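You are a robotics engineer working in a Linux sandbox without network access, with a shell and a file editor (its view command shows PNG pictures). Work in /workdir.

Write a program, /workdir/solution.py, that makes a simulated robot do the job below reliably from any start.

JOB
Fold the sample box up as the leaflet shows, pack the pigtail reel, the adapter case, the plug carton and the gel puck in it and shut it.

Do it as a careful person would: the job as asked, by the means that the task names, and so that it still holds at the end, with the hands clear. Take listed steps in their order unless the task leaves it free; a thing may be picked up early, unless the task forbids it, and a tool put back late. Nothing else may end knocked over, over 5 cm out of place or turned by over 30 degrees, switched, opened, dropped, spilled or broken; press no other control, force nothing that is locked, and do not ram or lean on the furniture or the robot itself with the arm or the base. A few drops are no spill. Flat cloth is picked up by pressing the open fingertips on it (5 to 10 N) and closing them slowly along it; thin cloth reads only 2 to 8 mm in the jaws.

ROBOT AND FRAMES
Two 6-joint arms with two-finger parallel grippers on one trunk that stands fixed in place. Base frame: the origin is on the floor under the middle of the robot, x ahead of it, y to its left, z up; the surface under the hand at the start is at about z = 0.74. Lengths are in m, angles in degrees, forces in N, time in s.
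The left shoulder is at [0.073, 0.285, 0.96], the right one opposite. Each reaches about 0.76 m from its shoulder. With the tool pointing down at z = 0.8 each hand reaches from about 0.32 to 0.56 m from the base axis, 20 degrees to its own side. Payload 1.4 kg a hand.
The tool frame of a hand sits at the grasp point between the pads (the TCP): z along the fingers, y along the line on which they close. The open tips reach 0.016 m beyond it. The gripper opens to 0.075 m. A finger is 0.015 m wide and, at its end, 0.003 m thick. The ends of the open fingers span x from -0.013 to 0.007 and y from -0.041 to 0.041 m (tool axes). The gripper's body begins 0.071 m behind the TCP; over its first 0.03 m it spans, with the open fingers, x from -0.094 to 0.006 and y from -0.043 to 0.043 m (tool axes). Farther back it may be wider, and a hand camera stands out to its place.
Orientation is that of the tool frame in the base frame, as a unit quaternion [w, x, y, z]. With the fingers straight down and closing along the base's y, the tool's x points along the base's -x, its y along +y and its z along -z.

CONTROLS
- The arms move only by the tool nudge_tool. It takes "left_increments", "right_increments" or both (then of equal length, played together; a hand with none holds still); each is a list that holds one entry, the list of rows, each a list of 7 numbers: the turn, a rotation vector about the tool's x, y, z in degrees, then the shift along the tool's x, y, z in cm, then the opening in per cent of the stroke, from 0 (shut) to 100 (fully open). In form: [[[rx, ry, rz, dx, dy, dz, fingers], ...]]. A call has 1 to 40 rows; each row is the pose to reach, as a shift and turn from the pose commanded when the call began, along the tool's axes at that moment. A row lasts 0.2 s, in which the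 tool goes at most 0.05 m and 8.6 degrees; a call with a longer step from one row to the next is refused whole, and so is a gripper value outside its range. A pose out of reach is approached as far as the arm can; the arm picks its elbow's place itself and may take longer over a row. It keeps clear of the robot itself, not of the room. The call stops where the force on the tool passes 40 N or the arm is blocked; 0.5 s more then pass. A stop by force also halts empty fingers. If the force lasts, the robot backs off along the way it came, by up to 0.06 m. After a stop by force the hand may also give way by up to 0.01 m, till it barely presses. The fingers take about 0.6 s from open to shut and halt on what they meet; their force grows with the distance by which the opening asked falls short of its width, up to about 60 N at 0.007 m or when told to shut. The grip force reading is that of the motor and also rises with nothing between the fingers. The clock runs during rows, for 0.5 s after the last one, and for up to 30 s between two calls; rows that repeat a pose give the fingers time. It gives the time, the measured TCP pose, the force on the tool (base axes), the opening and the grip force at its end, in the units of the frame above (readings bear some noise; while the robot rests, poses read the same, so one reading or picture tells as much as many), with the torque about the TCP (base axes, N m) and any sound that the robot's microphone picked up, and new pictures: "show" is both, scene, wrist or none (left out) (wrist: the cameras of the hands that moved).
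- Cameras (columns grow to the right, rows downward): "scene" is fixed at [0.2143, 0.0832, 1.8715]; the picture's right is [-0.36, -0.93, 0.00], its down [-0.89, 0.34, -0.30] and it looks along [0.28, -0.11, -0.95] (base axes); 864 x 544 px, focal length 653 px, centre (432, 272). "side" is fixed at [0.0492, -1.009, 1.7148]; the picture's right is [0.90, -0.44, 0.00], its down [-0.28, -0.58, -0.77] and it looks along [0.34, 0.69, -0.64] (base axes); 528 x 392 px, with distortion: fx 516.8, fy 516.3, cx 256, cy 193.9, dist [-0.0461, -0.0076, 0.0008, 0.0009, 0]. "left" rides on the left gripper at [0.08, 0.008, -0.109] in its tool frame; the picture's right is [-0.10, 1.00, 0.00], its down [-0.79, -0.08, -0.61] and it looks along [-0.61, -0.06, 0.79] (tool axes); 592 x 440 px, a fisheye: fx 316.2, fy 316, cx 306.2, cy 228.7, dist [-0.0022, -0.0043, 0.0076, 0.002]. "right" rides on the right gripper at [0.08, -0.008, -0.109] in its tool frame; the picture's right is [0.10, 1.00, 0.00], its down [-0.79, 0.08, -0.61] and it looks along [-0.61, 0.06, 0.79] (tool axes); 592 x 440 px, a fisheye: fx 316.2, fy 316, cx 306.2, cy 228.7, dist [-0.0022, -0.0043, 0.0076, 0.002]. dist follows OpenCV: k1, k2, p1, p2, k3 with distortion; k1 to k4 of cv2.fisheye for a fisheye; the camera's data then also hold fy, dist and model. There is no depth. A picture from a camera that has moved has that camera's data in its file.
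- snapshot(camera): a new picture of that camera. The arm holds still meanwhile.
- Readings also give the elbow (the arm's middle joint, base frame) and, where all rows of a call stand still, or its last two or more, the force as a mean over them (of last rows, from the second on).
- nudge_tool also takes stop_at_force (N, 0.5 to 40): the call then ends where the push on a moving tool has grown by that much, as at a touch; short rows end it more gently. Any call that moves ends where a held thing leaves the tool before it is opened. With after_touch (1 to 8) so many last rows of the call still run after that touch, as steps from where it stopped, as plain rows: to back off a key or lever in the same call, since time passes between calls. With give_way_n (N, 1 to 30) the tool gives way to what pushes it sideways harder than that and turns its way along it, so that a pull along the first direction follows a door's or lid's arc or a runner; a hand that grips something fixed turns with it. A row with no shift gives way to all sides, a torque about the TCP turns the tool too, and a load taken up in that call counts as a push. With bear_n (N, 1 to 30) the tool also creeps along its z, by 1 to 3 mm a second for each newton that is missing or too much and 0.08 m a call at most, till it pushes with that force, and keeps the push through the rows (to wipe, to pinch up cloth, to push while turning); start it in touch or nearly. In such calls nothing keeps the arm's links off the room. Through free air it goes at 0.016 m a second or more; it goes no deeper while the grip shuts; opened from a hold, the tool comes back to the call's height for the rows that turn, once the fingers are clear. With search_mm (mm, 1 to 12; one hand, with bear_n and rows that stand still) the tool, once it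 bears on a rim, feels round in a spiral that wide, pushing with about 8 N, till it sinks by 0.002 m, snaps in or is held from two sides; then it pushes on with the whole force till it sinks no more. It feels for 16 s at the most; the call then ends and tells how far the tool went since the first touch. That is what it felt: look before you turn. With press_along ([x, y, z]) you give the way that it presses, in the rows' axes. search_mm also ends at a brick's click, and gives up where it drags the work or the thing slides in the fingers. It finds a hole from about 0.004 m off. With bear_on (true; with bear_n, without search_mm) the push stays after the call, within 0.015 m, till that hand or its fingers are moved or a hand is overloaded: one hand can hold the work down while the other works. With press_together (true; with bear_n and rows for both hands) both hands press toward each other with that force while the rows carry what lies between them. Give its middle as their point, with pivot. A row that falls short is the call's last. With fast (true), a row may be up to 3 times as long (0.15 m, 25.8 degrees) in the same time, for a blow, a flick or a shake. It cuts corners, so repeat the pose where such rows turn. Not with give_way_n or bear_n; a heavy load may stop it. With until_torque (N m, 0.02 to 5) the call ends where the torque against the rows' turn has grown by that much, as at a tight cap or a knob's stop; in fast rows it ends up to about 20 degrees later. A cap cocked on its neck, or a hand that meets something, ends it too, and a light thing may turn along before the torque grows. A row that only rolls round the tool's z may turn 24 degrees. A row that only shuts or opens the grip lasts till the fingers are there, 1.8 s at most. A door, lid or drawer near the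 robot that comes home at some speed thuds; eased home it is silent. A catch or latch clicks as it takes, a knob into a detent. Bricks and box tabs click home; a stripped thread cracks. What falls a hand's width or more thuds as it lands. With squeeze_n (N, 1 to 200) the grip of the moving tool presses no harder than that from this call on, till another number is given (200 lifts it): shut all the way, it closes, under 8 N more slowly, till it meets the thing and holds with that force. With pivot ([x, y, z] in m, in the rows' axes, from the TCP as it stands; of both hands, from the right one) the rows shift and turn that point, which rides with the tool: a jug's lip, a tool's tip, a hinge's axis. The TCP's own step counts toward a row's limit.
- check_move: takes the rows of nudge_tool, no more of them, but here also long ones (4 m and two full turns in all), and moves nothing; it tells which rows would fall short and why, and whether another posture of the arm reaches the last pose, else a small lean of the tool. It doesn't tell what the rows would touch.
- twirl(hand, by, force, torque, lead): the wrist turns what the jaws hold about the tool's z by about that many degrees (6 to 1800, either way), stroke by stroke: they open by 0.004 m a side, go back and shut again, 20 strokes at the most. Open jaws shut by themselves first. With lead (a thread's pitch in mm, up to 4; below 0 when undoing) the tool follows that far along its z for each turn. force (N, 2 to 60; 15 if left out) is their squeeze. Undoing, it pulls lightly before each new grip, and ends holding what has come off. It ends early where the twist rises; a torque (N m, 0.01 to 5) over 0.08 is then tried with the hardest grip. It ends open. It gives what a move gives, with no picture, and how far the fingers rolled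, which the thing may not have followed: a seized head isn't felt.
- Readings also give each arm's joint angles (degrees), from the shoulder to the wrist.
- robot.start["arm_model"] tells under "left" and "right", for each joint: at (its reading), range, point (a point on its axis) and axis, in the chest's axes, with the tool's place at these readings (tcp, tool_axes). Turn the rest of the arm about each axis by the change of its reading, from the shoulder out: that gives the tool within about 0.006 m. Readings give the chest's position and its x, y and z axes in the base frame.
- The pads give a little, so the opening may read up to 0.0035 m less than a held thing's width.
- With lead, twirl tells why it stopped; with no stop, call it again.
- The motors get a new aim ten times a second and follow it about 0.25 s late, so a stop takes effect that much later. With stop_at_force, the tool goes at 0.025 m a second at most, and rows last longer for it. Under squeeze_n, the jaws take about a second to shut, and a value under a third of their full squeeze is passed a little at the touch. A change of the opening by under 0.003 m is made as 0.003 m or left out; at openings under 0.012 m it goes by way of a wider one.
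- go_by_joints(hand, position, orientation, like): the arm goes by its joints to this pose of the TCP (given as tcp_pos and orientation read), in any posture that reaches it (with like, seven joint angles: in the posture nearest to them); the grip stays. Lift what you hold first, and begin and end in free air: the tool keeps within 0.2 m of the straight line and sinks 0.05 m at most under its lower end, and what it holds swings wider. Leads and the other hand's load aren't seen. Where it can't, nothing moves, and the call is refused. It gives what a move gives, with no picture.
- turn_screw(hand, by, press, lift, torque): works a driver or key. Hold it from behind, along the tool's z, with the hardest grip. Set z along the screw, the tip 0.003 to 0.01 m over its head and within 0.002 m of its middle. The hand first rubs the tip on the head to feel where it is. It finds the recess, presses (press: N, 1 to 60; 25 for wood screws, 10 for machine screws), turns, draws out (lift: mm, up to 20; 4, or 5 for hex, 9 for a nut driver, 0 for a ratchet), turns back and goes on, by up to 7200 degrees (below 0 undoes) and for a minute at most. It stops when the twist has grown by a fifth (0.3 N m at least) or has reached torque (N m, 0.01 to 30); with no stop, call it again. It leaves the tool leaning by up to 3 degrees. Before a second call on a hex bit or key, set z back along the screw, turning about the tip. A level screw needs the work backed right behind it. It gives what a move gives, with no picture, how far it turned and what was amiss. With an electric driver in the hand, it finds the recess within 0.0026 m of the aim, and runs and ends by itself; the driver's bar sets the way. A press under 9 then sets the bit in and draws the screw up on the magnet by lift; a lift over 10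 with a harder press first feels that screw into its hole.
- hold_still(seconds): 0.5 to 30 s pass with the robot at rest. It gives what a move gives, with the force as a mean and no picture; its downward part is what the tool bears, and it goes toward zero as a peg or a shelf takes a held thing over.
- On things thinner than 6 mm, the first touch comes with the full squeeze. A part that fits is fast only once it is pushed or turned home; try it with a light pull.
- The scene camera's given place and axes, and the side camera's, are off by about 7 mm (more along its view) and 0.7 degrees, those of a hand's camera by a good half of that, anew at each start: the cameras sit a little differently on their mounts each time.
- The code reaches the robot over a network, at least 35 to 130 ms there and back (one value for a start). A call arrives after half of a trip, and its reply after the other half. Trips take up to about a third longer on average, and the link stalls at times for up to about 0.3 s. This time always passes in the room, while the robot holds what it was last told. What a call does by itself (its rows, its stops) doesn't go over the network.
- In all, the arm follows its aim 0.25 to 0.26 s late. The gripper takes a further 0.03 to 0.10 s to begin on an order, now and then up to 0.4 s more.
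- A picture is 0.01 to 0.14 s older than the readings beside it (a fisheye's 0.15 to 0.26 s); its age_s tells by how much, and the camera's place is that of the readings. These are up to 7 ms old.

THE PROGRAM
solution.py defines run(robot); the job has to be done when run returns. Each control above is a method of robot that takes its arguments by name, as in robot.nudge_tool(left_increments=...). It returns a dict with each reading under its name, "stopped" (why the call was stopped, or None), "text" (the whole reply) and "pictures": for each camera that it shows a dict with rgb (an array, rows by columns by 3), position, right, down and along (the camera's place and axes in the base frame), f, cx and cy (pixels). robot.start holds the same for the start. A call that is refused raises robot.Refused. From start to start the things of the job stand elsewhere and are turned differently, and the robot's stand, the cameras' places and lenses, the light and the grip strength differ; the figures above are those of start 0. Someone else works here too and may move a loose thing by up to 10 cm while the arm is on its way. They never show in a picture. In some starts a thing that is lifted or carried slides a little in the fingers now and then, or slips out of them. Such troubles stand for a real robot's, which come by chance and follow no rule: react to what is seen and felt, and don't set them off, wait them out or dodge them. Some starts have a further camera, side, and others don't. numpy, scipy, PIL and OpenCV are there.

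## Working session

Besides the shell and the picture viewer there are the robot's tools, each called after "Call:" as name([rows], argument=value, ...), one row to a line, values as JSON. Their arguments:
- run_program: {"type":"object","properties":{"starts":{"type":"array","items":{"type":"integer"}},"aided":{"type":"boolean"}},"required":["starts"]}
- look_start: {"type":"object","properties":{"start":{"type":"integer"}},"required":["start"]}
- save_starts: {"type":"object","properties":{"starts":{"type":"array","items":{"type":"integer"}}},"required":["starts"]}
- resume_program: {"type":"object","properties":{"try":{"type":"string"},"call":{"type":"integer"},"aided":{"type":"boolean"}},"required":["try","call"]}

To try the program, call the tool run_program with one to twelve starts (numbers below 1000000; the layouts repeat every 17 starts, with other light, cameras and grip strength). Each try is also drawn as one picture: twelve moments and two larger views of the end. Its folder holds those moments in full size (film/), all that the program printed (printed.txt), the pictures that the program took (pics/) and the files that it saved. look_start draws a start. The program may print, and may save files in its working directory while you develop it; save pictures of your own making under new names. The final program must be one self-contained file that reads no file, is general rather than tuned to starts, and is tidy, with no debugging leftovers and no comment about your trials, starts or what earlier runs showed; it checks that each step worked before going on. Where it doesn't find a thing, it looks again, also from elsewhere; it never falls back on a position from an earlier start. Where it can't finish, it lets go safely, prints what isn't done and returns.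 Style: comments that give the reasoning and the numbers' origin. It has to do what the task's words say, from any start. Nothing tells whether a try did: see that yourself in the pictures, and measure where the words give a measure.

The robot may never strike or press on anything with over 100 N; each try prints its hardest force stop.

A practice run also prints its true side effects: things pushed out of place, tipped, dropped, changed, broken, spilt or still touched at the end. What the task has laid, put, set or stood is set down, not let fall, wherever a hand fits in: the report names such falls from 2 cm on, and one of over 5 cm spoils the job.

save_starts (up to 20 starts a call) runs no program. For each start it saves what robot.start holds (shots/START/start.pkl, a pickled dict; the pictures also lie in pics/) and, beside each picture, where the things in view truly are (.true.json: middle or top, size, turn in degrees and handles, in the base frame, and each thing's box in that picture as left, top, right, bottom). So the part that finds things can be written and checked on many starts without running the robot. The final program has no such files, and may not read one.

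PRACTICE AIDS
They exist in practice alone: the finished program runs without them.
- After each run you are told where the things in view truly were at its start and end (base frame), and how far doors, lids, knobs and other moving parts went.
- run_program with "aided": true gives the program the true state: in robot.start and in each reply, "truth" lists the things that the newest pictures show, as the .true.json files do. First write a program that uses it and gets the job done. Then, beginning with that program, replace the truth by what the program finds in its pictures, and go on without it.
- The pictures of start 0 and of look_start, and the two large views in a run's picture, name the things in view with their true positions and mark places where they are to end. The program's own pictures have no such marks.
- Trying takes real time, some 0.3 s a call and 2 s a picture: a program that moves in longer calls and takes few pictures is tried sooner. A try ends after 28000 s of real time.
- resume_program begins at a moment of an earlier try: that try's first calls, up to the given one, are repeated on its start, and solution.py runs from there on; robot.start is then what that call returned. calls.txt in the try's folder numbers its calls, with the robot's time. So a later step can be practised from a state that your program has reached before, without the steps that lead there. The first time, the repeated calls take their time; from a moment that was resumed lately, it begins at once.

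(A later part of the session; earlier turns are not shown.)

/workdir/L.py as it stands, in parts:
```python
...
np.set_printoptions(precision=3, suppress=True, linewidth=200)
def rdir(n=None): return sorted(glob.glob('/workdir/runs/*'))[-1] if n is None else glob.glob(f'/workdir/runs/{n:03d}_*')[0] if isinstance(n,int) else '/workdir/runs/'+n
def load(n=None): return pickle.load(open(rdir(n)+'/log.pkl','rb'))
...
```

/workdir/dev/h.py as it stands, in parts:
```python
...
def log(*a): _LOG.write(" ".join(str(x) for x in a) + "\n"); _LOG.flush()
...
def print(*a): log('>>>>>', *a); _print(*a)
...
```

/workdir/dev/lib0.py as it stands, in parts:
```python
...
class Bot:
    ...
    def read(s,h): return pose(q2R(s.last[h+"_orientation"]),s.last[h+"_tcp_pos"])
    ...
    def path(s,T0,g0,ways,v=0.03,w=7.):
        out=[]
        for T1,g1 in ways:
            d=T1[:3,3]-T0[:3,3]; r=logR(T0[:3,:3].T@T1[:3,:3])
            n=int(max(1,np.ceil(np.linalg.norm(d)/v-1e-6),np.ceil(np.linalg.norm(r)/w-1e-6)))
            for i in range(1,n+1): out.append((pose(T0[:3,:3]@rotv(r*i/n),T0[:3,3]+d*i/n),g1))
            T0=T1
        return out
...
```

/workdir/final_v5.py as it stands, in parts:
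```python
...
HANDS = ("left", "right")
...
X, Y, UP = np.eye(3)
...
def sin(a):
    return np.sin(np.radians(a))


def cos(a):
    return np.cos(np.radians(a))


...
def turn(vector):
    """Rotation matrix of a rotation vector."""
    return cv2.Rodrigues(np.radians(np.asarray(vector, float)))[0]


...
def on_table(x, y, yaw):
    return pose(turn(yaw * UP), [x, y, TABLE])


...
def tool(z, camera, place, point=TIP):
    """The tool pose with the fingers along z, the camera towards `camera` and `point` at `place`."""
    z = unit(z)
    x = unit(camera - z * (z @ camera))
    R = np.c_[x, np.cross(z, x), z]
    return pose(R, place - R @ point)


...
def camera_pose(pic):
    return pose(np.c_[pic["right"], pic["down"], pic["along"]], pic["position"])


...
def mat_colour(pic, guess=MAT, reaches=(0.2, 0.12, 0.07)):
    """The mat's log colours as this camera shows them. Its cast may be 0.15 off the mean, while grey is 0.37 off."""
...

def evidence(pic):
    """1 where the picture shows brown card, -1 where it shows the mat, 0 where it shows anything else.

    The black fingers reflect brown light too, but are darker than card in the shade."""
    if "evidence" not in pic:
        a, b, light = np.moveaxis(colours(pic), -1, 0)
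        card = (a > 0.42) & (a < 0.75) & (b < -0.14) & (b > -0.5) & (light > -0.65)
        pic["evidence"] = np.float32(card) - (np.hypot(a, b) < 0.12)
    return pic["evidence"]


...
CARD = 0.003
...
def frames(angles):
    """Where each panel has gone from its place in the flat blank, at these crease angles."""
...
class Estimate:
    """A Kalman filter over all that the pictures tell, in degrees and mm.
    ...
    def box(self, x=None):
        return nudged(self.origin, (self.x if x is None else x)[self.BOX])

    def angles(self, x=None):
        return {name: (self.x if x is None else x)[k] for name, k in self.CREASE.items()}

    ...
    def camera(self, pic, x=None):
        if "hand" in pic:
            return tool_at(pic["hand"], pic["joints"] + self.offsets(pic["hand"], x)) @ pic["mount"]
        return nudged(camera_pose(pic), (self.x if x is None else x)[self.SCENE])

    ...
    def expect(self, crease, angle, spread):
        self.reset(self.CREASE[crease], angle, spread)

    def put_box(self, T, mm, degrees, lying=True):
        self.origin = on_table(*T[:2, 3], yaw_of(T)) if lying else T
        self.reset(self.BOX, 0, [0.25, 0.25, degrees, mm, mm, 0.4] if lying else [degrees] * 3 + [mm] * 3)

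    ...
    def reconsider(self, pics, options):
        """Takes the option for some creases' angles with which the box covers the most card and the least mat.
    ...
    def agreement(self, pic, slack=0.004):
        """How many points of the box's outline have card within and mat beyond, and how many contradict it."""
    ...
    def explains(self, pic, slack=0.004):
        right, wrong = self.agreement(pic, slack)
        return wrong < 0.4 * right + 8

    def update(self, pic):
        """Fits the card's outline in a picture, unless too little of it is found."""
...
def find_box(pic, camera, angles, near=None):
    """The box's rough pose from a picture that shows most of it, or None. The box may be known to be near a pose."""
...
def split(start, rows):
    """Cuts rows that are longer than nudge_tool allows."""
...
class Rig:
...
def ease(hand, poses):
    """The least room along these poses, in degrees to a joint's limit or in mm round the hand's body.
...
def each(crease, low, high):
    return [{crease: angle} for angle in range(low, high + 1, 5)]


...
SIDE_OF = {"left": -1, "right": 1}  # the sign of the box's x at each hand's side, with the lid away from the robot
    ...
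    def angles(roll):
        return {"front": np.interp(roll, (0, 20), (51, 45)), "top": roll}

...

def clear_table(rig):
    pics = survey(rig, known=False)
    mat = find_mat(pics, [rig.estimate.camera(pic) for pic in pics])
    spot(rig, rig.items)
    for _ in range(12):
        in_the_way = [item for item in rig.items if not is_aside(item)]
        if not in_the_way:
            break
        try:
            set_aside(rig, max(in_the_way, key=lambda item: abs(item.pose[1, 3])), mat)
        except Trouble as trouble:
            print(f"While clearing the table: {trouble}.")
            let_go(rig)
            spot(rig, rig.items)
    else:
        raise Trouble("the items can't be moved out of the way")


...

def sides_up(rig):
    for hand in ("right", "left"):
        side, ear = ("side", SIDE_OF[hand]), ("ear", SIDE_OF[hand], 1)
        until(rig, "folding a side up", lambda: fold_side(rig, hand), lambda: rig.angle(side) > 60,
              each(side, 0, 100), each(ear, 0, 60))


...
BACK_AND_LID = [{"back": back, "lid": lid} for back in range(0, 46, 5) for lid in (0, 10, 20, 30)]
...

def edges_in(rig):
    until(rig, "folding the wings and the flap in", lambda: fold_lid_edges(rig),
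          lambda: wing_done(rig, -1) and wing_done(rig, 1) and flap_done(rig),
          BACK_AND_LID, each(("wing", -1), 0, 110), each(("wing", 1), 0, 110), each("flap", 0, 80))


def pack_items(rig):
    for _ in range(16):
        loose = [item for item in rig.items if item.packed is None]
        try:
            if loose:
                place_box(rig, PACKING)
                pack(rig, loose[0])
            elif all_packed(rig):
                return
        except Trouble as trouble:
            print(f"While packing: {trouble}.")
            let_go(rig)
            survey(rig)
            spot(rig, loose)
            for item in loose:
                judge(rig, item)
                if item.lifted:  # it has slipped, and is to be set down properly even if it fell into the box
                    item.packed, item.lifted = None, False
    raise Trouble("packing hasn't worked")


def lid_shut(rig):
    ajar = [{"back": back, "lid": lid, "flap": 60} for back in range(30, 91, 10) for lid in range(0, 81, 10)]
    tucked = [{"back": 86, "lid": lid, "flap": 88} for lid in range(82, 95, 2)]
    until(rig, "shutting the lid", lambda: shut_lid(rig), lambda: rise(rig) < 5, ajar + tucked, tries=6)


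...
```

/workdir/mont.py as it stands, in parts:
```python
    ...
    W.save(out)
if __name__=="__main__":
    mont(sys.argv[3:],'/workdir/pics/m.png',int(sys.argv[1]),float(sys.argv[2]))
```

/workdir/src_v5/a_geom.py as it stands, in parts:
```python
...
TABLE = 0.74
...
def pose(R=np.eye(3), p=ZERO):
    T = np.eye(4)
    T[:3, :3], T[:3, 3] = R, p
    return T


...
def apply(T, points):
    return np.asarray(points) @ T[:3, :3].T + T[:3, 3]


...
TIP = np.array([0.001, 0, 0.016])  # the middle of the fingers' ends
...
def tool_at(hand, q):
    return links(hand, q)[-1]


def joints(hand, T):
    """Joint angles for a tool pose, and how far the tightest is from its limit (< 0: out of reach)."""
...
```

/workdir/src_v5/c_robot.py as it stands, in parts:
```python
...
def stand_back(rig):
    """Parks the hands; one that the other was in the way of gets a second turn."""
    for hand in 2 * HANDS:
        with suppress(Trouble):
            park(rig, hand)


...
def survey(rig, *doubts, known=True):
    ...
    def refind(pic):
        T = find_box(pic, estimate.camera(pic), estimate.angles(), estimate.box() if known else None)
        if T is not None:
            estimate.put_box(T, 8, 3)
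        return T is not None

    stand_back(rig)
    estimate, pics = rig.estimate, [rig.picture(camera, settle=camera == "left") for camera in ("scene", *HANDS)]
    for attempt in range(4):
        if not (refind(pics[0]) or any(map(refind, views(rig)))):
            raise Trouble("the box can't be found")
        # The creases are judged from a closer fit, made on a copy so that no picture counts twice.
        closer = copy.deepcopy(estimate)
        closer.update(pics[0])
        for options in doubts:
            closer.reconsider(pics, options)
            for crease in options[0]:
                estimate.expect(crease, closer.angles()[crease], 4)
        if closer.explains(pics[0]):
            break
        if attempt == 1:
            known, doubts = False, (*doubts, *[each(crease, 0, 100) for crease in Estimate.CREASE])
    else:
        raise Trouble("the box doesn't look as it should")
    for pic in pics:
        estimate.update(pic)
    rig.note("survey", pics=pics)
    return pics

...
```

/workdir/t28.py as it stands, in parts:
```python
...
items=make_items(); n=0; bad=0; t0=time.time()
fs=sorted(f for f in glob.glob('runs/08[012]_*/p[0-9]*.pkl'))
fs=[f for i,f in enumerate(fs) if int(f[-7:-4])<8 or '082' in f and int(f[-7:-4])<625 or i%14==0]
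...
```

View /tmp/o.png

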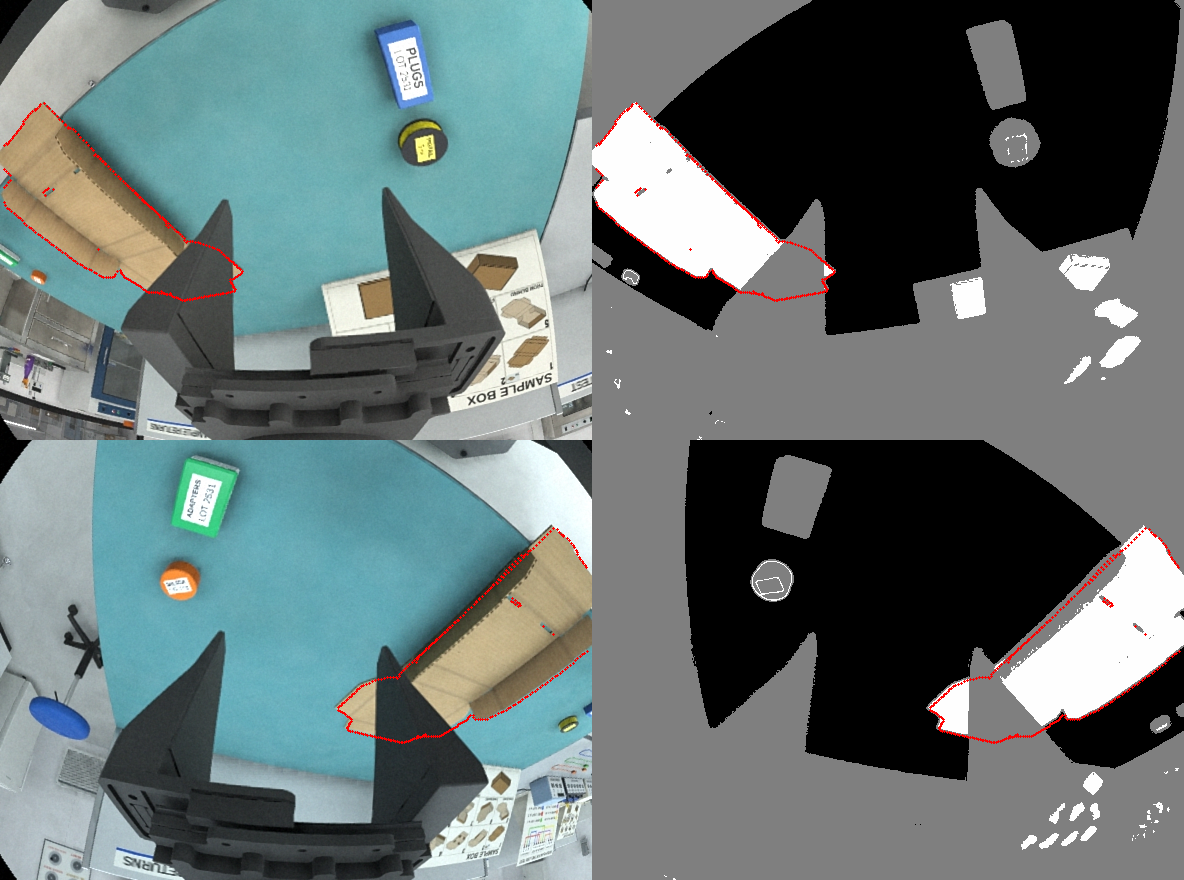

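```bash
cd /workdir && for d in runs/*; do if [ -f $d/log.txt ] && grep -q "mark front_curled" $d/log.txt; then n=$(grep -c survey: $d/log.txt); echo "$(basename $d) s$n $(awk '/mark front_up/{f=1} f&&/ held /{print $3, $0}' $d/log.txt | head -1 | sed -E 's/^([0-9]+):.*(front=[0-9]+).*(top=[0-9]+).*/\1 \2 \3/' | cut -c1-40) | $(awk '/mark front_curled/{f=1} f&&/survey/{print}' $d/log.txt | head -1 | grep -o 'top=[0-9]*' ) | $(grep -o 'top=[0-9]*' $d/log.txt | tail -1)"; fi; done | tail -50
```

```text
059_start8 s14 stopped [464] !! stopped in row 3 (left  | top=80 | top=82
064_start0 s19 stopped [533] !! stopped in row 3 (left  | top=80 | top=86
064_start1 s21 stopped [452] !! stopped in row 4 (left  | top=80 | top=86
064_start2 s15 stopped [492] !! stopped in row 4 (left  | top=80 | top=87
072_start5 s18 stopped [667] !! stopped in row 3 (left  | top=79 | top=55
072_start6 s15 stopped [604] !! stopped in row 4 (left  |  | top=37
072_start7 s15  | top=48 | top=32
075_start5 s14 stopped [442] !! stopped in row 5 (left  | top=14 | top=14
075_start6 s16  |  | top=51
075_start7 s19 stopped [466] !! stopped in row 3 (left  | top=78 | top=79
077_start3 s19 stopped [459] !! stopped in row 3 (left  | top=42 | top=76
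077_start4 s21 stopped [506] !! stopped in row 3 (left  |  | top=81
077_start5 s14 stopped [447] !! stopped in row 5 (left  | top=22 | top=29
077_start6 s15 stopped [445] !! stopped in row 3 (left  | top=79 | top=80
077_start9 s14 stopped [434] !! stopped in row 4 (left  | top=82 | top=82
080_start10 s15 stopped [432] !! stopped in row 3 (left  | top=81 | top=84
080_start11 s14 stopped [405] !! stopped in row 3 (left  | top=81 | top=82
080_start12 s14  | top=47 | top=47
080_start5 s15 stopped [427] !! stopped in row 4 (left  | top=81 | top=81
081_start13 s15 stopped [468] !! stopped in row 4 (left  | top=80 | top=83
081_start14 s18 stopped [521] !! stopped in row 4 (left  | top=79 | top=78
081_start15 s15 stopped [425] !! stopped in row 4 (left  | top=79 | top=82
081_start16 s15  | top=80 | top=84
081_start29 s14 stopped [436] !! stopped in row 4 (left  | top=82 | top=83
087_start115 s15  | top=50 | top=53
087_start116 s20 stopped [561] !! stopped in row 4 (left  | top=81 | top=81
087_start118 s15 stopped [458] !! stopped in row 4 (left  | top=79 | top=81
091_start106 s18 stopped [544] !! stopped in row 4 (left  | top=81 | top=84
091_start123 s18 stopped [529] !! stopped in row 3 (left  | top=81 | top=80
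094_start210 s14 stopped [482] !! stopped in row 4 (left  | top=36 | top=37
095_start205 s12 86 front=48 top=83 | top=80 | top=79
095_start206 s12 88 front=45 top=87 | top=81 | top=79
095_start208 s17 53 front=91 top=46 | top=79 | top=82
095_start210 s13 91 front=42 top=91 | top=81 | top=80
115_start1024 s18 89 front=40 top=88 | top=79 | top=87
115_start1046 s14 92 front=35 top=95 | top=81 | top=90
```

```bash
cd /workdir && cat > /tmp/e1.py <<'E'
exec(open('/workdir/final_v5.py').read())
np.set_printoptions(precision=0,suppress=True,linewidth=200)
def ear_ease(B,hand,end,side=82):
    s=SIDE_OF[hand]; ear=('ear',s,end); ahead=40*(end<0)
    places=[B@frames({('side',s):side,ear:a})[ear] for a in np.linspace(ahead,141,6)]
    into=end*Y*sin(15)-s*X*cos(15)
    def grip(o):
        z=turn(o[0]*UP)@into
        return tool(z,o[1]*np.cross(UP,z),np.array([0.1135*s,0.105*end,CARD/2]))
    return max(ease(hand,[P@grip((l,f)) for P in places]) for l in range(-9,10,3) for f in (-1,1))
for y,yaw in ((-0.035,-92),(-0.05,-98),(-0.07,-92),(-0.07,-96),(-0.07,-100),(-0.085,-96),(-0.085,-100)):
    print('y',y,'yaw',yaw)
    for hand in HANDS:
        for end in (-1,1):
            print('  ',hand,end,np.array([ear_ease(on_table(x,y,yaw),hand,end) for x in (0.35,0.36,0.37,0.38,0.39,0.40,0.41,0.42)]))
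E
python3 /tmp/e1.py; sed -n 85,105p runs/115_start1024/log.txt | cut -c1-220; grep -n "mark front_up" -A32 runs/115_start1046/log.txt | cut -c1-200; grep reseated runs/115_*/log.txt | cut -c1-220
```

```text
y -0.035 yaw -92
   left -1 [12. 17. 18. 21. 22. 22. 21. 19.]
   left 1 [11. 10.  9.  9.  8.  7.  6.  4.]
   right -1 [ 3. 12. 14. 16. 17. 18. 17. 16.]
   right 1 [7. 6. 5. 4. 4. 3. 2. 2.]
y -0.05 yaw -98
   left -1 [14. 14. 17. 17. 16. 15. 14. 12.]
   left 1 [ 6.  5.  5.  4.  2.  1. -1. -2.]
   right -1 [-7.  1. 11. 18. 20. 23. 24. 23.]
   right 1 [11. 10.  9.  9.  8.  7.  7.  6.]
y -0.07 yaw -92
   left -1 [12. 20. 23. 23. 25. 26. 24. 23.]
   left 1 [15. 14. 13. 12. 10.  9.  7.  6.]
   right -1 [ 3.  7. 10. 11. 14. 12. 11. 10.]
   right 1 [ 1.  1.  0. -1. -1. -2. -2. -3.]
y -0.07 yaw -96
   left -1 [16. 18. 20. 21. 21. 20. 19. 18.]
   left 1 [10. 10.  9.  6.  6.  3.  3.  1.]
   right -1 [-5.  5. 13. 14. 16. 19. 17. 16.]
   right 1 [6. 5. 4. 4. 3. 2. 2. 1.]
y -0.07 yaw -100
   left -1 [13. 16. 16. 17. 15. 14. 13. 12.]
   left 1 [ 6.  5.  3.  2. -0. -1. -3. -4.]
   right -1 [-10.  -1.   9.  18.  19.  22.  24.  22.]
   right 1 [10.  9.  9.  8.  7.  7.  6.  6.]
y -0.085 yaw -96
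   left -1 [17. 20. 20. 22. 23. 21. 20. 19.]
   left 1 [12. 11.  9.  8.  6.  5.  3.  2.]
   right -1 [-5.  5. 10. 13. 15. 16. 15. 14.]
   right 1 [ 3.  3.  2.  1.  1.  0. -0. -1.]
y -0.085 yaw -100
   left -1 [15. 17. 18. 18. 17. 16. 15. 13.]
   left 1 [ 8.  5.  4.  2.  1. -1. -2. -4.]
   right -1 [-10.  -1.   9.  16.  16.  20.  21.  20.]
   right 1 [8. 7. 6. 6. 5. 5. 4. 4.]
[358] look left 102/1 l tip[-40  -1  33] miss[ 3 -2  1][0 0 0] g0.0/35 F[0 0 0] box 0.343 -0.069 1 y-95 t0 e[10 -4 -1]-1 
[360] pressing 9 (0, -1): l tip[-42  -6   2] miss[-3 -5 -2][-1  1  0] g0.0/35 F[-3  0 12] box 0.343 -0.069 0 y-95 t0 e[10 -4  0]-1 S-=85/85
[363] look right 98/0 r tip[126   1  29] miss[-1  1  0][0 0 0] g0.0/38 F[1 0 1] box 0.343 -0.069 0 y-95 t0 e[10 -4  0]-1 S-=85/86
[366] look right 87/0 r tip[120   0  29] miss[-1  0 -1][0 0 0] g0.0/38 F[-1  1  0] box 0.343 -0.069 0 y-95 t0 e[10 -4  0]-1 E-+=82/82
[379] over 144 9: r tip[63  2 24] miss[-1  2  1][1 0 0] g0.0/38 F[ 4 -1  7] box 0.343 -0.069 0 y-95 t0 e[10 -4  0]-1 S+=140/76 E+-=-11/0 E++=-13/9 S-=82/86
[382] look right 111/1 r tip[72  3 75] miss[ 3  3 -4][ 0 -1  0] g0.0/38 F[ 0  0 -1] box 0.343 -0.069 0 y-95 t0 e[10 -4  0]-1 S+=83/83 E+-=-1/0 E++=-2/9 S-=82/85
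[383] laid over: r tip[72  3 75] miss[ 3  3 -4][ 0 -1  0] g0.0/38 F[ 0  0 -1] box 0.343 -0.069 0 y-95 t0 e[10 -4  0]-1 
[387] look right 119/3 r tip[ 92 103  67] miss[0 2 3][0 0 0] g49.8/0 F[0 0 0] box 0.343 -0.069 0 y-95 t0 e[11 -4  0]-1 
[390] look right 119/4 r tip[ 93 102  58] miss[0 1 1][0 0 0] g49.8/0 F[0 0 1] box 0.343 -0.069 0 y-95 t0 e[11 -4  0]-1 
[393] pinched: r tip[ 88 104  24] miss[-2 -1  0][0 0 0] g1.9/52 F[0 1 5] box 0.343 -0.069 0 y-95 t0 e[11 -4  0]-1 S+=82/83 E++=8/8
[396] held 141: r tip[74 48 26] miss[ 0 -1  0][0 0 0] g1.9/52 F[-2  0  5] box 0.343 -0.069 0 y-95 t0 e[11 -4  0]-1 S+=83/83 E++=142/8
[400] look right 218/0 r tip[72 75 61] miss[-1  0 -6][0 0 0] g30.1/0 F[ 0  0 -1] box 0.343 -0.069 0 y-95 t0 e[12 -4  0]-1 E++=82/83
[403] look right 89/0 r tip[109 -94  55] miss[-1 -2 -4][0 0 0] g50.1/0 F[-1  0  1] box 0.343 -0.069 0 y-95 t0 e[11 -3  0]-1 
[406] look right 91/0 r tip[108 -96  52] miss[ 1  0 -1][0 0 0] g50.1/0 F[1 1 1] box 0.343 -0.069 0 y-95 t0 e[11 -3  0]-1 
[407] !! None ["right hand out of reach, approached as far as the arm can: row 3 (row 3: the arm would meet the robot's body; short by 0.005 m and 0.0 degrees)"]
[409] pinched: r tip[ 80 -93  41] miss[ 6  5 16][ 0  0 -1] g2.1/52 F[ 2 -3  4] box 0.345 -0.070 0 y-94 t0 e[ 9 -2  0]-2 S+=79/83 E+-=42/-1
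[412] held 141: r tip[ 81 -47  41] miss[ 6  2 15][ 0  0 -1] g1.9/52 F[1 0 9] box 0.345 -0.070 0 y-94 t0 e[ 9 -2  0]-2 S+=81/83 E+-=142/40
[416] look right 211/0 r tip[ 81 -74  74] miss[ 1  4 11][0 0 0] g29.9/0 F[-1  0 -1] box 0.345 -0.071 0 y-94 t0 e[10 -2  0]-1 E+-=82/83
[419] !! anchor [ 0.9 -0.1  3.1 -2.3  0.4  1.4]: box 0.345 -0.071 1 y-94 t0 e[10 -2 -1]-1 
[420] !! anchor [ 0.6 -0.   1.9 -1.4  0.1  0.1]: box 0.345 -0.071 1 y-94 t0 e[10 -2 -1]-1 
[425] survey: 259/5 192/0 190/1 box 0.345 -0.071 1 y-94 t0 e[10 -4 -1]-1 S+=82/82
94:=== mark front_up call 368 t=523
95-[371] look left 187/7 l tip[  16 -161   83] miss[-2 -3 -1][-1  0  0] g40.0/0 F[0 0 2] box 0.387 0.041 1 y-178 t0 e[ 5 -9 -1]-1 
96-[374] look left 245/10 l tip[  17 -151   82] miss[ 0 -1  0][0 0 0] g40.0/0 F[ 0 -1  1] box 0.387 0.041 1 y-178 t0 e[ 5 -9 -1]-1 
97-[377] pinched: l tip[  -3 -110   36] miss[-3 -2  0][0 0 0] g2.2/54 F[1 0 0] box 0.387 0.041 1 y-178 t0 e[ 5 -9 -1]-1 
98-[380] held 92: l tip[   0 -108   32] miss[ 0 -1 -2][0 0 0] g2.5/29 F[ 1 -2  3] box 0.386 0.038 1 y-178 t0 e[ 6 -6 -1]-1 front=35/47 top=95/0 inner=6/0
99-[383] !! anchor [-0.6  1.8 -1.4 -0.4  0.1 -0.8]: box 0.383 0.040 1 y-178 t0 e[ 8 -3 -1]-1 front=39/45 top=54/54 inner=1/0
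100-[384] !! anchor [-0.1  1.7 -1.4 -0.4  0.1 -0.7]: box 0.383 0.040 1 y-178 t0 e[ 8 -3 -1]-1 
101-[389] survey: 332/12 275/0 280/1 box 0.383 0.040 1 y-178 t0 e[ 5 -9 -1]-1 front=39/35 top=54/57
102-=== mark front_curled call 390 t=555
103-[393] look right 114/1 r tip[ 2 61 31] miss[ 2 -1 -1][0 0 0] g0.0/36 F[-1  0  1] box 0.383 0.040 1 y-178 t0 e[ 5 -9 -1]-1 top=54/55
104-[395] pressing 22 (0, -1): r tip[ 6 64 -2] miss[ 6  4 -6][1 0 0] g0.0/35 F[ 0 -1 21] box 0.383 0.040 0 y-178 t0 e[ 5 -9  0]-1 
105-[398] look left 168/0 l tip[   2 -133   60] miss[ 1 -2 -2][-1  0  0] g75.0/0 F[0 0 1] box 0.383 0.040 0 y-178 t0 e[ 5 -9  0]-1 
106-[401] look left 112/11 l tip[  0 -94  40] miss[-1 -3 -2][-1  0  0] g75.0/0 F[-1 -1  1] box 0.383 0.040 0 y-178 t0 e[ 5 -9  0]-1 top=54/56
107-[404] look left 90/12 l tip[ -1 -93  40] miss[-1 -1 -3][-1  0  0] g75.0/0 F[ 0 -1  1] box 0.383 0.040 0 y-178 t0 e[ 5 -9  0]-1 
108-[406] roll stand: l tip[  0 -61  65] miss[ 1  2 -2][-1  0  0] g75.0/0 F[ 0 -5  0] box 0.383 0.040 0 y-178 t0 e[ 5 -9  0]-1 front=88/37 top=51/56 S+=79/79 E+-=96/84 S-=82/84 E--=93/83
109-[408] roll close: l tip[ -3 -66  55] miss[-3  2  1][0 1 0] g46.9/0 F[ 2 -4  1] box 0.383 0.040 0 y-178 t0 e[ 5 -9  0]-1 front=91/37 S+=80/79 E+-=100/84 S-=82/84 E--=97/83
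110-[410] roll 58: l tip[ -1 -63  52] miss[-1  2  0][0 0 0] g46.9/0 F[ 0 -4 -1] box 0.383 0.040 0 y-178 t0 e[ 5 -9  0]-1 
111-[412] roll 46: l tip[  1 -59  44] miss[ 1  2 -3][0 0 0] g46.8/0 F[-1 -2  0] box 0.383 0.040 0 y-178 t0 e[ 5 -9  0]-1 top=61/56 inner=3/0 E+-=103/84 E--=100/83
112-[414] roll 34: l tip[  1 -60  41] miss[ 1 -1  2][0 0 0] g46.8/0 F[ 1 -4  4] box 0.383 0.040 0 y-178 t0 e[ 5 -9  0]-1 top=65/56 inner=12/0 S+=83/79 E+-=104/84
113-[416] roll 23: l tip[  1 -60  27] miss[ 1 -2 -5][0 0 0] g42.8/0 F[ 2 -2  6] box 0.383 0.040 0 y-178 t0 e[ 5 -9  0]-1 top=97/56 S+=92/79 E+-=97/84 S-=92/84 E--=96/83
114-[418] roll 13: l tip[  1 -57  22] miss[ 1  1 -2][1 0 0] g40.0/1 F[ 1 -2  8] box 0.383 0.040 0 y-178 t0 e[ 5 -9  0]-1 top=98/56 inner=24/0
115-[419] !! stopped in row 4 (left hand): the held thing left the tool; the commanded pose is now the measured one ['stopped in row 4 (left hand): the held thing left the tool; the commanded pose is 
116-[421] roll 4: l tip[  2 -60  16] miss[ 2  2 -2][ 0 -1  0] g31.3/3 F[ 3 -3  6] box 0.383 0.040 0 y-178 t0 e[ 5 -9  0]-1 inner=42/0 E+-=92/84 E--=92/83
117-[423] roll -2: l tip[  2 -62  15] miss[2 3 0][ 1 -1  0] g26.3/4 F[ 2 -5  1] box 0.383 0.040 0 y-178 t0 e[ 5 -9  0]-1 inner=52/0 E+-=91/84 E--=91/83
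118-[428] squeezed: l tip[  1 -71  16] miss[1 2 1][ 1 -1  0] g8.8/27 F[ 1 -3  0] box 0.383 0.039 0 y-178 t0 e[ 5 -8  0]-1 top=70/56 inner=110/0 S+=88/79 S-=89/84
119-[430] dragged -8: l tip[  1 -72  16] miss[1 0 1][ 2 -1  0] g10.4/33 F[ 3 -7  9] box 0.383 0.039 0 y-178 t0 e[ 5 -8  0]-1 top=77/56 inner=103/0 S+=89/79
120-[431] !! None ['heard: click, click']
121-[432] dragged -14: l tip[  1 -72  15] miss[1 0 1][ 2 -2  0] g13.3/33 F[ 1 -8 12] box 0.383 0.039 0 y-178 t0 e[ 5 -8  0]-1 top=81/56 inner=100/0
122-[441] survey: 360/2 247/1 348/0 box 0.383 0.039 1 y-178 t0 e[ 5 -9 -1]-2 front=89/90 top=81/82 inner=98/98 S+=89/88 E+-=90/90 S-=89/89 E--=90/90
123-=== mark front_rolled call 442 t=616
124-[445] look right 151/1 r tip[ 13 -71  59] miss[ 4 -1 -5][0 0 0] g33.9/0 F[0 0 1] box 0.383 0.039 1 y-178 t0 e[ 5 -9 -1]-2 
125-[448] look right 146/2 r tip[ 11 -75  60] miss[ 1 -1  1][0 0 0] g33.9/0 F[3 3 0] box 0.383 0.039 1 y-178 t0 e[ 5 -9 -1]-2 
126-[451] pinched: r tip[  2 -73  20] miss[ 2  1 -3][0 0 0] g8.7/54 F[0 0 3] box 0.383 0.037 2 y-178 t1 e[ 5 -7 -2]-2 
runs/115_start1024/log.txt:[556] reseated: r tip[  3 -69  11] miss[  3   4 -15][ 1 -1  0] g9.1/9 F[ 2  2 -1] box 0.376 0.032 2 y-178 t1 e[14  5 -2]-1 top=85/82 inner=95/98 back=35/36 E++=84/84 E-+=84/82
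runs/115_start1024/log.txt:[634] reseated: l tip[ -1 -83  16] miss[-1 -9 -7][-1  0  0] g9.4/6 F[ 0  2 -1] box 0.390 0.038 2 y-128 t1 e[ 16 -14  -2]-1 top=88/80 inner=93/98
runs/115_start1024/log.txt:[732] reseated: l tip[  0 -74  12] miss[ 0  0 -8][-1  0  0] g9.4/10 F[-2  0 -1] box 0.421 0.045 1 y-176 t0 e[ 7 -5 -1]-1 top=89/80 inner=91/98
runs/115_start1046/log.txt:[459] reseated: r tip[  5 -66  11] miss[  5   8 -10][ 2 -1  0] g9.2/10 F[0 1 0] box 0.381 0.033 6 y-178 t1 e[ 8  1 -6]-2 top=88/81 inner=93/98 back=35/36 E++=84/83 E-+=84/82
runs/115_start1046/log.txt:[537] reseated: l tip[ -1 -84  15] miss[ -1 -10  -8][-2  0  0] g9.4/6 F[0 2 0] box 0.393 0.042 2 y-128 t1 e[ 12 -17  -2]-1 top=89/80 inner=92/99 back=28/30 E++=83/83 E-+=83/82
runs/115_start1046/log.txt:[640] reseated: l tip[ -1 -80  11] miss[ -1  -6 -10][-1  0  0] g9.4/7 F[-2  1 -1] box 0.422 0.063 1 y-175 t0 e[  7 -16  -1]-2 
```

```bash
cd /workdir && nproc && cat > /tmp/sv.py <<'E'
import sys,pickle,glob,re,os,time
exec(open('/workdir/final_v5.py').read())
cv2.setNumThreads(1)
from multiprocessing import Pool
ORDER=['clear_table','lay_out','sides_up','ears_in','front_up','front_curled','front_rolled','back_up','edges_in','pack_items','lid_shut']
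def cases():
    out=[]
    for d in sorted(glob.glob('/workdir/runs/*')):
        if os.path.basename(d)<'080' or not os.path.exists(d+'/log.txt'): continue
        lines=open(d+'/log.txt').read().split('\n')
        marks=[l.split()[2] for l in lines if l.startswith('=== mark')]
        if not marks: continue
        stage=ORDER.index(marks[0]); count=0
        ns=sorted(int(os.path.basename(f)[1:-4]) for f in glob.glob(d+'/p[0-9]*.pkl'))
        for l in lines:
            if l.startswith('=== mark'): stage=ORDER.index(l.split()[2])+1; count=0
            m=re.match(r'\[(\d+)\] survey:',l)
            if m and stage>=2 and stage<11:
                n=int(m.group(1)); k=[x for x in ns if x<=n][-3:]
                out.append((d,ORDER[stage],count,k)); count+=1
    out.append(('/workdir/runs/115_start1026','sides_up',1,[212,214,215]))
    return out
def doubts_of(stage,count,est,true):
    if stage=='sides_up':
        s=1 if est.angles()['side',-1]<5 and count==0 else -1
        return [each(('side',s),0,100),each(('ear',s,1),0,60)]
    if stage=='ears_in':
        s=-1 if count==0 else 1
        return [each(('side',s),60,105)]+[each(('ear',s,e),-40,110) for e in (-1,1)]
    if stage=='front_up': return [each('front',0,80)]
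    if stage=='front_curled': return [[{"front": f, "top": t} for f in range(15, 71, 5) for t in range(0, 81, 10)]]
    if stage=='back_up': return [BACK_AND_LID]
    if stage=='edges_in': return [BACK_AND_LID, each(("wing", -1), 0, 110), each(("wing", 1), 0, 110), each("flap", 0, 80)]
    if stage=='lid_shut':
        return [[{"back": b, "lid": l, "flap": 60} for b in range(30, 91, 10) for l in range(0, 81, 10)]+[{"back": 86, "lid": l, "flap": 88} for l in range(82, 95, 2)]]
    if stage=='front_rolled' and est.angles()['inner']<85:
        return [[{"front": f, "top": min(b, 55), "inner": max(0, b - 55)} for f in range(12, 91, 6) for b in range(10, 181, 15)],[{"top": t, "inner": i} for t in range(10, 71, 10) for i in range(0, 91, 10)]]
    return []
def load(c,coarse):
    d,stage,count,k=c
    L=[pickle.load(open(f'{d}/p{n:03d}.pkl','rb')) for n in k]
    pics=[{a:b for a,b in l[0].items() if a not in('colours','evidence')} for l in L]
    if [p.get('hand') for p in pics]!=[None,'left','right']: return None
    if coarse:
        p=pics[0]; r=200/(p['f']/p['position'][2])
        if r<0.95:
            h,w=p['rgb'].shape[:2]; W,H=round(w*r),round(h*r)
            p['rgb']=cv2.GaussianBlur(cv2.resize(p['rgb'],(W,H),interpolation=cv2.INTER_AREA),(0,0),0.6)
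            p['fy']=p.get('fy',p['f'])*H/h; p['f']*=W/w; p['cx']*=W/w; p['cy']*=H/h
    for p in pics: p['mat']=mat_colour(p)
    est=Estimate(); est.__dict__.update(L[-1][1])
    return pics,est,L[-1][2],L[-1][3],doubts_of(stage,count,est,L[-1][2])
def old(estimate,pics,doubts):
    known=True
    for attempt in range(4):
        T=find_box(pics[0],estimate.camera(pics[0]),estimate.angles(),estimate.box() if known else None)
        if T is None: return None,attempt
        estimate.put_box(T,8,3)
        closer=copy.deepcopy(estimate); closer.update(pics[0])
        for options in doubts:
            closer.reconsider(pics,options)
            for crease in options[0]: estimate.expect(crease,closer.angles()[crease],4)
        if closer.explains(pics[0]): break
        if attempt==1: known,doubts=False,(*doubts,*[each(c,0,100) for c in Estimate.CREASE])
    else: return None,4
    for p in pics: estimate.update(p)
    return estimate,attempt
def new(estimate,pics,doubts):
    known=True
    for attempt in range(4):
        T=find_box(pics[0],estimate.camera(pics[0]),estimate.angles(),estimate.box() if known else None)
        if T is None: return None,attempt
        estimate.put_box(T,8,3)
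        closer=copy.deepcopy(estimate)
        for p in pics: closer.update(p)
        for options in doubts:
            closer.reconsider(pics,options)
            for crease in options[0]: estimate.expect(crease,closer.angles()[crease],4)
        closer=copy.deepcopy(estimate)
        for p in pics: closer.update(p)
        if closer.explains(pics[0]): return closer,attempt
        if attempt==1: known,doubts=False,(*doubts,*[each(c,0,100) for c in Estimate.CREASE])
    return None,4
def spoil(est,stage,rng):
    """as though the step had failed: the expectation is wrong"""
    c={'sides_up':None,'ears_in':None}
def one(a):
    c,coarse,names=a
    try: x=load(c,coarse)
    except Exception as e: return None
    if x is None: return None
    pics,est,true,tb,doubts=x; res={}
    for n in names:
        t=time.time(); e,att=globals()[n](copy.deepcopy(est),pics,doubts)
        if e is None: res[n]=(None,att,None,time.time()-t); continue
        A=e.angles(); cs={k for o in doubts for k in o[0]}
        res[n]=({k:A[k]-true.get(k,0) for k in cs},att,e.agreement(pics[0]),time.time()-t)
    return c,coarse,res
if __name__=="__main__":
    C=[c for c in cases() if c[1] not in('pack_items',)]; print(len(C))
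    names=sys.argv[2:]
    R=Pool(4).map(one,[(c,co,names) for c in C for co in (0,1)],chunksize=2)
    pickle.dump([r for r in R if r],open(sys.argv[1],'wb'))
E
cat > /tmp/svr.py <<'E'
import pickle,sys,numpy as np,os
R=pickle.load(open(sys.argv[1],'rb')); names=list(R[0][2])
for co in (0,1):
  for st in ['sides_up','ears_in','front_up','front_curled','front_rolled','back_up','edges_in','lid_shut']:
    row=f'{co} {st:13s}'
    for n in names:
        rs=[r[2][n] for r in R if r[1]==co and r[0][1]==st]
        e=np.array([max(map(abs,r[0].values()),default=0) for r in rs if r[0] is not None])
        row+=f' | {n} n{len(rs)} fail{sum(r[0] is None for r in rs)} retry{sum(r[1]>0 for r in rs)} med{np.median(e):.1f} p90 {np.percentile(e,90):.1f} max{e.max():.0f} t{np.mean([r[3] for r in rs]):.1f}'
    print(row)
for r in R:
    es=[None if r[2][n][0] is None else max(map(abs,r[2][n][0].values()),default=0) for n in names]
    if None in es or (max(es)>9 and max(es)-min(es)>3): print(os.path.basename(r[0][0]),r[0][1:],r[1],[None if r[2][n][0] is None else {k:round(float(v)) for k,v in r[2][n][0].items() if abs(v)>4} for n in names])
E
export OMP_NUM_THREADS=1 OPENBLAS_NUM_THREADS=1; time timeout 560 python3 /tmp/sv.py /tmp/sv1.pkl old new && python3 /tmp/svr.py /tmp/sv1.pkl
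```

```text
2Traceback (most recent call last):
  File "/tmp/sv.py", line 100, in <module>
    C=[c for c in cases() if c[1] not in('pack_items',)]; print(len(C))
                  ~~~~~^^
  File "/tmp/sv.py", line 13, in cases
    stage=ORDER.index(marks[0]); count=0
ValueError: 'popped' is not in list

real	0m0.419s
user	0m0.351s
sys	0m0.053s
```

```bash
cd /workdir && python3 - <<'E'
s=open('/tmp/sv.py').read()
s=s.replace("if not marks: continue","if not marks or any(m not in ORDER for m in marks): continue")
s=s.replace("C=[c for c in cases() if c[1] not in('pack_items',)]; print(len(C))","C=[c for c in cases() if c[1] not in('pack_items',)]; print(len(C)); C=C[::-1][:int(os.environ.get('N',100))]")
s=s.replace("Pool(4)","Pool(2)").replace("for co in (0,1)]","for co in eval(os.environ.get('CO','(1,)'))]")
open('/tmp/sv.py','w').write(s)
s=open('/tmp/svr.py').read().replace("for co in (0,1):","for co in sorted({r[1] for r in R}):")
open('/tmp/svr.py','w').write(s)
E
export OMP_NUM_THREADS=1 OPENBLAS_NUM_THREADS=1; time N=110 timeout 560 python3 /tmp/sv.py /tmp/sv1.pkl old new && python3 /tmp/svr.py /tmp/sv1.pkl
```

```text
219
1 sides_up      | old n22 fail1 retry3 med1.3 p90 1.9 max6 t0.9 | new n22 fail0 retry0 med1.4 p90 1.9 max2 t0.9
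1 ears_in       | old n20 fail0 retry0 med1.4 p90 2.4 max4 t0.8 | new n20 fail0 retry0 med1.4 p90 2.2 max4 t1.0
1 front_up      | old n10 fail0 retry0 med1.1 p90 1.6 max2 t0.7 | new n10 fail0 retry0 med1.1 p90 1.5 max2 t0.9
1 front_curled  | old n11 fail0 retry0 med5.8 p90 9.1 max10 t0.8 | new n11 fail0 retry0 med4.5 p90 6.3 max9 t1.1
1 front_rolled  | old n19 fail0 retry0 med0.0 p90 14.3 max19 t0.8 | new n19 fail0 retry0 med0.0 p90 11.7 max22 t1.0
1 back_up       | old n11 fail0 retry0 med1.5 p90 2.8 max3 t0.7 | new n11 fail0 retry0 med1.4 p90 1.8 max2 t0.9
1 edges_in      | old n11 fail0 retry0 med3.0 p90 6.7 max8 t0.9 | new n11 fail0 retry0 med2.0 p90 2.9 max3 t1.1
1 lid_shut      | old n6 fail0 retry0 med4.1 p90 5.3 max6 t0.8 | new n6 fail0 retry0 med4.6 p90 8.0 max10 t1.0
115_start1026 ('sides_up', 1, [212, 214, 215]) 1 [None, {}]
095_start208 ('front_curled', 0, [505, 507, 508]) 1 [{'top': 10, 'front': -6}, {}]
094_start210 ('front_rolled', 3, [824, 826, 827]) 1 [{'top': 13, 'inner': -13}, {'top': 9, 'inner': -10}]
094_start210 ('front_rolled', 2, [725, 727, 728]) 1 [{'top': 17, 'inner': -14}, {'top': 10, 'inner': -12}]
094_start210 ('front_rolled', 0, [539, 541, 542]) 1 [{'top': 19, 'inner': -13}, {'top': 18, 'inner': -22}]
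089_start115 ('front_rolled', 0, [419, 421, 422]) 1 [{'top': -4, 'front': -5, 'inner': 10}, {'top': 5, 'front': -4}]
087_start116 ('lid_shut', 0, [853, 855, 856]) 1 [{'back': -4}, {'flap': -10}]
real	1m43.143s
user	3m17.991s
sys	0m1.439s
```

```bash
cd /workdir && python3 - <<'E'
s=open('/tmp/sv.py').read()
s=s.replace("    pics,est,true,tb,doubts=x; res={}\n","""    pics,est,true,tb,doubts=x; res={}
    if os.environ.get('SPOIL'):
        if not doubts: return None
        rng=np.random.default_rng(c[3][0]); o=doubts[rng.integers(len(doubts))]; o=o[rng.integers(len(o))]
        for k,v in o.items(): est.expect(k,v,5)
""")
open('/tmp/sv.py','w').write(s)
E
export OMP_NUM_THREADS=1 OPENBLAS_NUM_THREADS=1; time SPOIL=1 N=130 CO="(0,)" timeout 560 python3 /tmp/sv.py /tmp/sv2.pkl old new && python3 /tmp/svr.py /tmp/sv2.pkl; grep -n "hold_still" runs/114_start1046/calls.txt | head -0; python3 - <<'E'
L=[l.split() for l in open('/workdir/runs/114_start1046/calls.txt')]
for a,b in zip(L,L[1:]):
    if b[3]=='hold_still' and float(b[1])-float(a[1])>2.9: print(b, end=' ')
E
```

```text
219
0 sides_up      | old n26 fail1 retry1 med1.8 p90 33.1 max42 t0.7 | new n26 fail0 retry0 med1.8 p90 30.3 max42 t0.8
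0 ears_in       | old n24 fail0 retry0 med1.7 p90 9.6 max24 t0.7 | new n24 fail0 retry0 med1.2 p90 2.9 max24 t0.9
0 front_up      | old n12 fail0 retry0 med1.0 p90 1.1 max1 t0.6 | new n12 fail0 retry0 med1.0 p90 1.2 max1 t0.8
0 front_curled  | old n13 fail0 retry0 med7.0 p90 10.4 max11 t0.8 | new n13 fail0 retry0 med3.3 p90 6.3 max11 t1.0
0 front_rolled  | old n12 fail0 retry0 med17.0 p90 46.2 max62 t1.1 | new n12 fail0 retry0 med10.9 p90 22.6 max47 t1.3
0 back_up       | old n11 fail0 retry1 med2.5 p90 4.2 max5 t0.7 | new n11 fail0 retry1 med1.7 p90 2.7 max3 t0.9
0 edges_in      | old n11 fail0 retry0 med4.2 p90 14.9 max29 t0.8 | new n11 fail0 retry0 med2.2 p90 4.4 max29 t1.0
0 lid_shut      | old n8 fail3 retry2 med3.4 p90 5.5 max6 t0.6 | new n8 fail3 retry1 med3.4 p90 5.7 max6 t0.7
115_start1026 ('sides_up', 1, [212, 214, 215]) 0 [None, {}]
115_start1026 ('sides_up', 0, [146, 148, 149]) 0 [{('ear', 1, 1): 35}, {('ear', 1, 1): 30}]
115_start1024 ('edges_in', 0, [637, 639, 640]) 0 [{'lid': 13, 'back': -10}, {}]
115_start1024 ('sides_up', 1, [278, 280, 281]) 0 [{('ear', -1, 1): 19}, {}]
095_start210 ('edges_in', 0, [650, 652, 653]) 0 [{'lid': 15, 'back': -11}, {}]
095_start208 ('front_curled', 0, [505, 507, 508]) 0 [{'front': 6, 'top': -11}, {}]
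095_start208 ('ears_in', 0, [371, 373, 374]) 0 [{('ear', -1, 1): -10}, {}]
095_start206 ('front_curled', 0, [431, 433, 434]) 0 [{'front': -6, 'top': 11}, {'top': 6}]
095_start206 ('sides_up', 1, [218, 220, 221]) 0 [{('ear', -1, 1): 30}, {('ear', -1, 1): 20}]
095_start205 ('front_curled', 0, [435, 437, 438]) 0 [{'front': -4, 'top': 8}, {'front': -6, 'top': 11}]
094_start210 ('front_rolled', 3, [824, 826, 827]) 0 [{'top': 12}, {'inner': 6, 'top': 7}]
094_start210 ('front_rolled', 2, [725, 727, 728]) 0 [{'inner': 33, 'top': 13}, {'inner': 47, 'top': 6}]
094_start210 ('front_rolled', 1, [633, 635, 636]) 0 [{'inner': -14, 'top': 16}, {'inner': -21, 'top': 17}]
094_start210 ('front_rolled', 0, [539, 541, 542]) 0 [{'inner': -13, 'top': 17}, {'inner': -22, 'top': 18}]
091_start123 ('sides_up', 1, [289, 291, 292]) 0 [{('ear', -1, 1): 24}, {('ear', -1, 1): 30}]
091_start106 ('lid_shut', 0, [853, 855, 856]) 0 [None, None]
089_start115 ('front_rolled', 0, [419, 421, 422]) 0 [{'inner': 10, 'front': -5, 'top': -4}, {'front': -5, 'top': 6}]
087_start116 ('lid_shut', 0, [853, 855, 856]) 0 [None, None]
087_start116 ('sides_up', 1, [318, 320, 321]) 0 [{('side', -1): 22, ('ear', -1, 1): -9}, {('ear', -1, 1): -4}]
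087_start115 ('front_rolled', 5, [589, 591, 592]) 0 [{'inner': 9, 'front': 21, 'top': -33}, {}]
087_start115 ('front_rolled', 4, [546, 548, 549]) 0 [{'inner': 12, 'top': -10}, {}]
087_start115 ('front_rolled', 3, [523, 525, 526]) 0 [{'inner': 48, 'top': -46}, {'inner': 23, 'top': -19}]
087_start115 ('front_rolled', 2, [468, 470, 471]) 0 [{'inner': 62, 'top': -58}, {'inner': 15, 'top': -12}]
087_start115 ('front_rolled', 0, [423, 425, 426]) 0 [{'inner': 33, 'top': -29}, {}]
087_start115 ('ears_in', 1, [329, 331, 332]) 0 [{('side', 1): 7, ('ear', 1, 1): -10}, {}]
084_start15 ('lid_shut', 0, [828, 830, 831]) 0 [None, None]
['104', '154.2', 's', 'hold_still'] ['123', '186.4', 's', 'hold_still'] ['151', '224.6', 's', 'hold_still'] ['170', '256.4', 's', 'hold_still'] ['208', '305.2', 's', 'hold_still'] ['225', '331.6', 's', 'hold_still'] ['239', '358.1', 's', 'hold_still'] ['277', '405.1', 's', 'hold_still'] ['294', '431.1', 's', 'hold_still'] ['308', '457.1', 's', 'hold_still'] ['349', '530.7', 's', 'hold_still'] ['366', '559.4', 's', 'hold_still'] ['423', '645.9', 's', 'hold_still'] ['456', '703.0', 's', 'hold_still'] ['471', '734.0', 's', 'hold_still'] ['489', '766.0', 's', 'hold_still'] ['639', '1027.3', 's', 'hold_still'] 
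real	1m43.878s
user	3m21.620s
sys	0m1.394s
```

```bash
cd /workdir && python3 - <<'E'
s=open('src/c_robot.py').read()
old=s[s.index("        # The creases are judged from a closer fit"):s.index("        if attempt == 1:")]
new='''        closer = fitted()
        for options in doubts:
            closer.reconsider(pics, options)
            for crease in options[0]:
                estimate.expect(crease, closer.angles()[crease], 4)
        if fitted().explains(pics[0]):
            break
'''
s=s.replace(old,new)
s=s.replace('''        return T is not None

    stand_back(rig)
    estimate,''','''        return T is not None

    def fitted():
        """A closer fit to judge the creases by, made on a copy so that no picture counts twice."""
        trial = copy.deepcopy(estimate)
        for pic in pics:
            trial.update(pic)
        return trial

    stand_back(rig)
    estimate,''')
open('src/c_robot.py','w').write(s)
E
cat src/a_geom.py > solution.py; cat >> solution.py <<'E'
import pickle
def run(robot):
    s=robot.start
    print({k:s[k] for k in s if k.startswith('left_')})
    r=robot.snapshot(camera='left')
    print([(t['name'][11:],t['now']) for t in r['truth'] if 'now' in t],[t for t in r['truth'] if t['name']=='sample box'])
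    T=pose(Rotation.from_quat(np.roll(s["left_orientation"], -1)).as_matrix(), s["left_tcp_pos"])
    st,e,arms=pickle.load(open('/workdir/runs/115_start1046/ck_front_up.pkl','rb'))
    P=tool_at('left',joints('left',T)[0]+e['x'][:6])
    h=apply(P,TIP)[2]-TABLE-0.0015
    print(apply(P,TIP),137-np.degrees(np.arcsin(min(1,h/0.045))))
E
```

```text
(no output)
```

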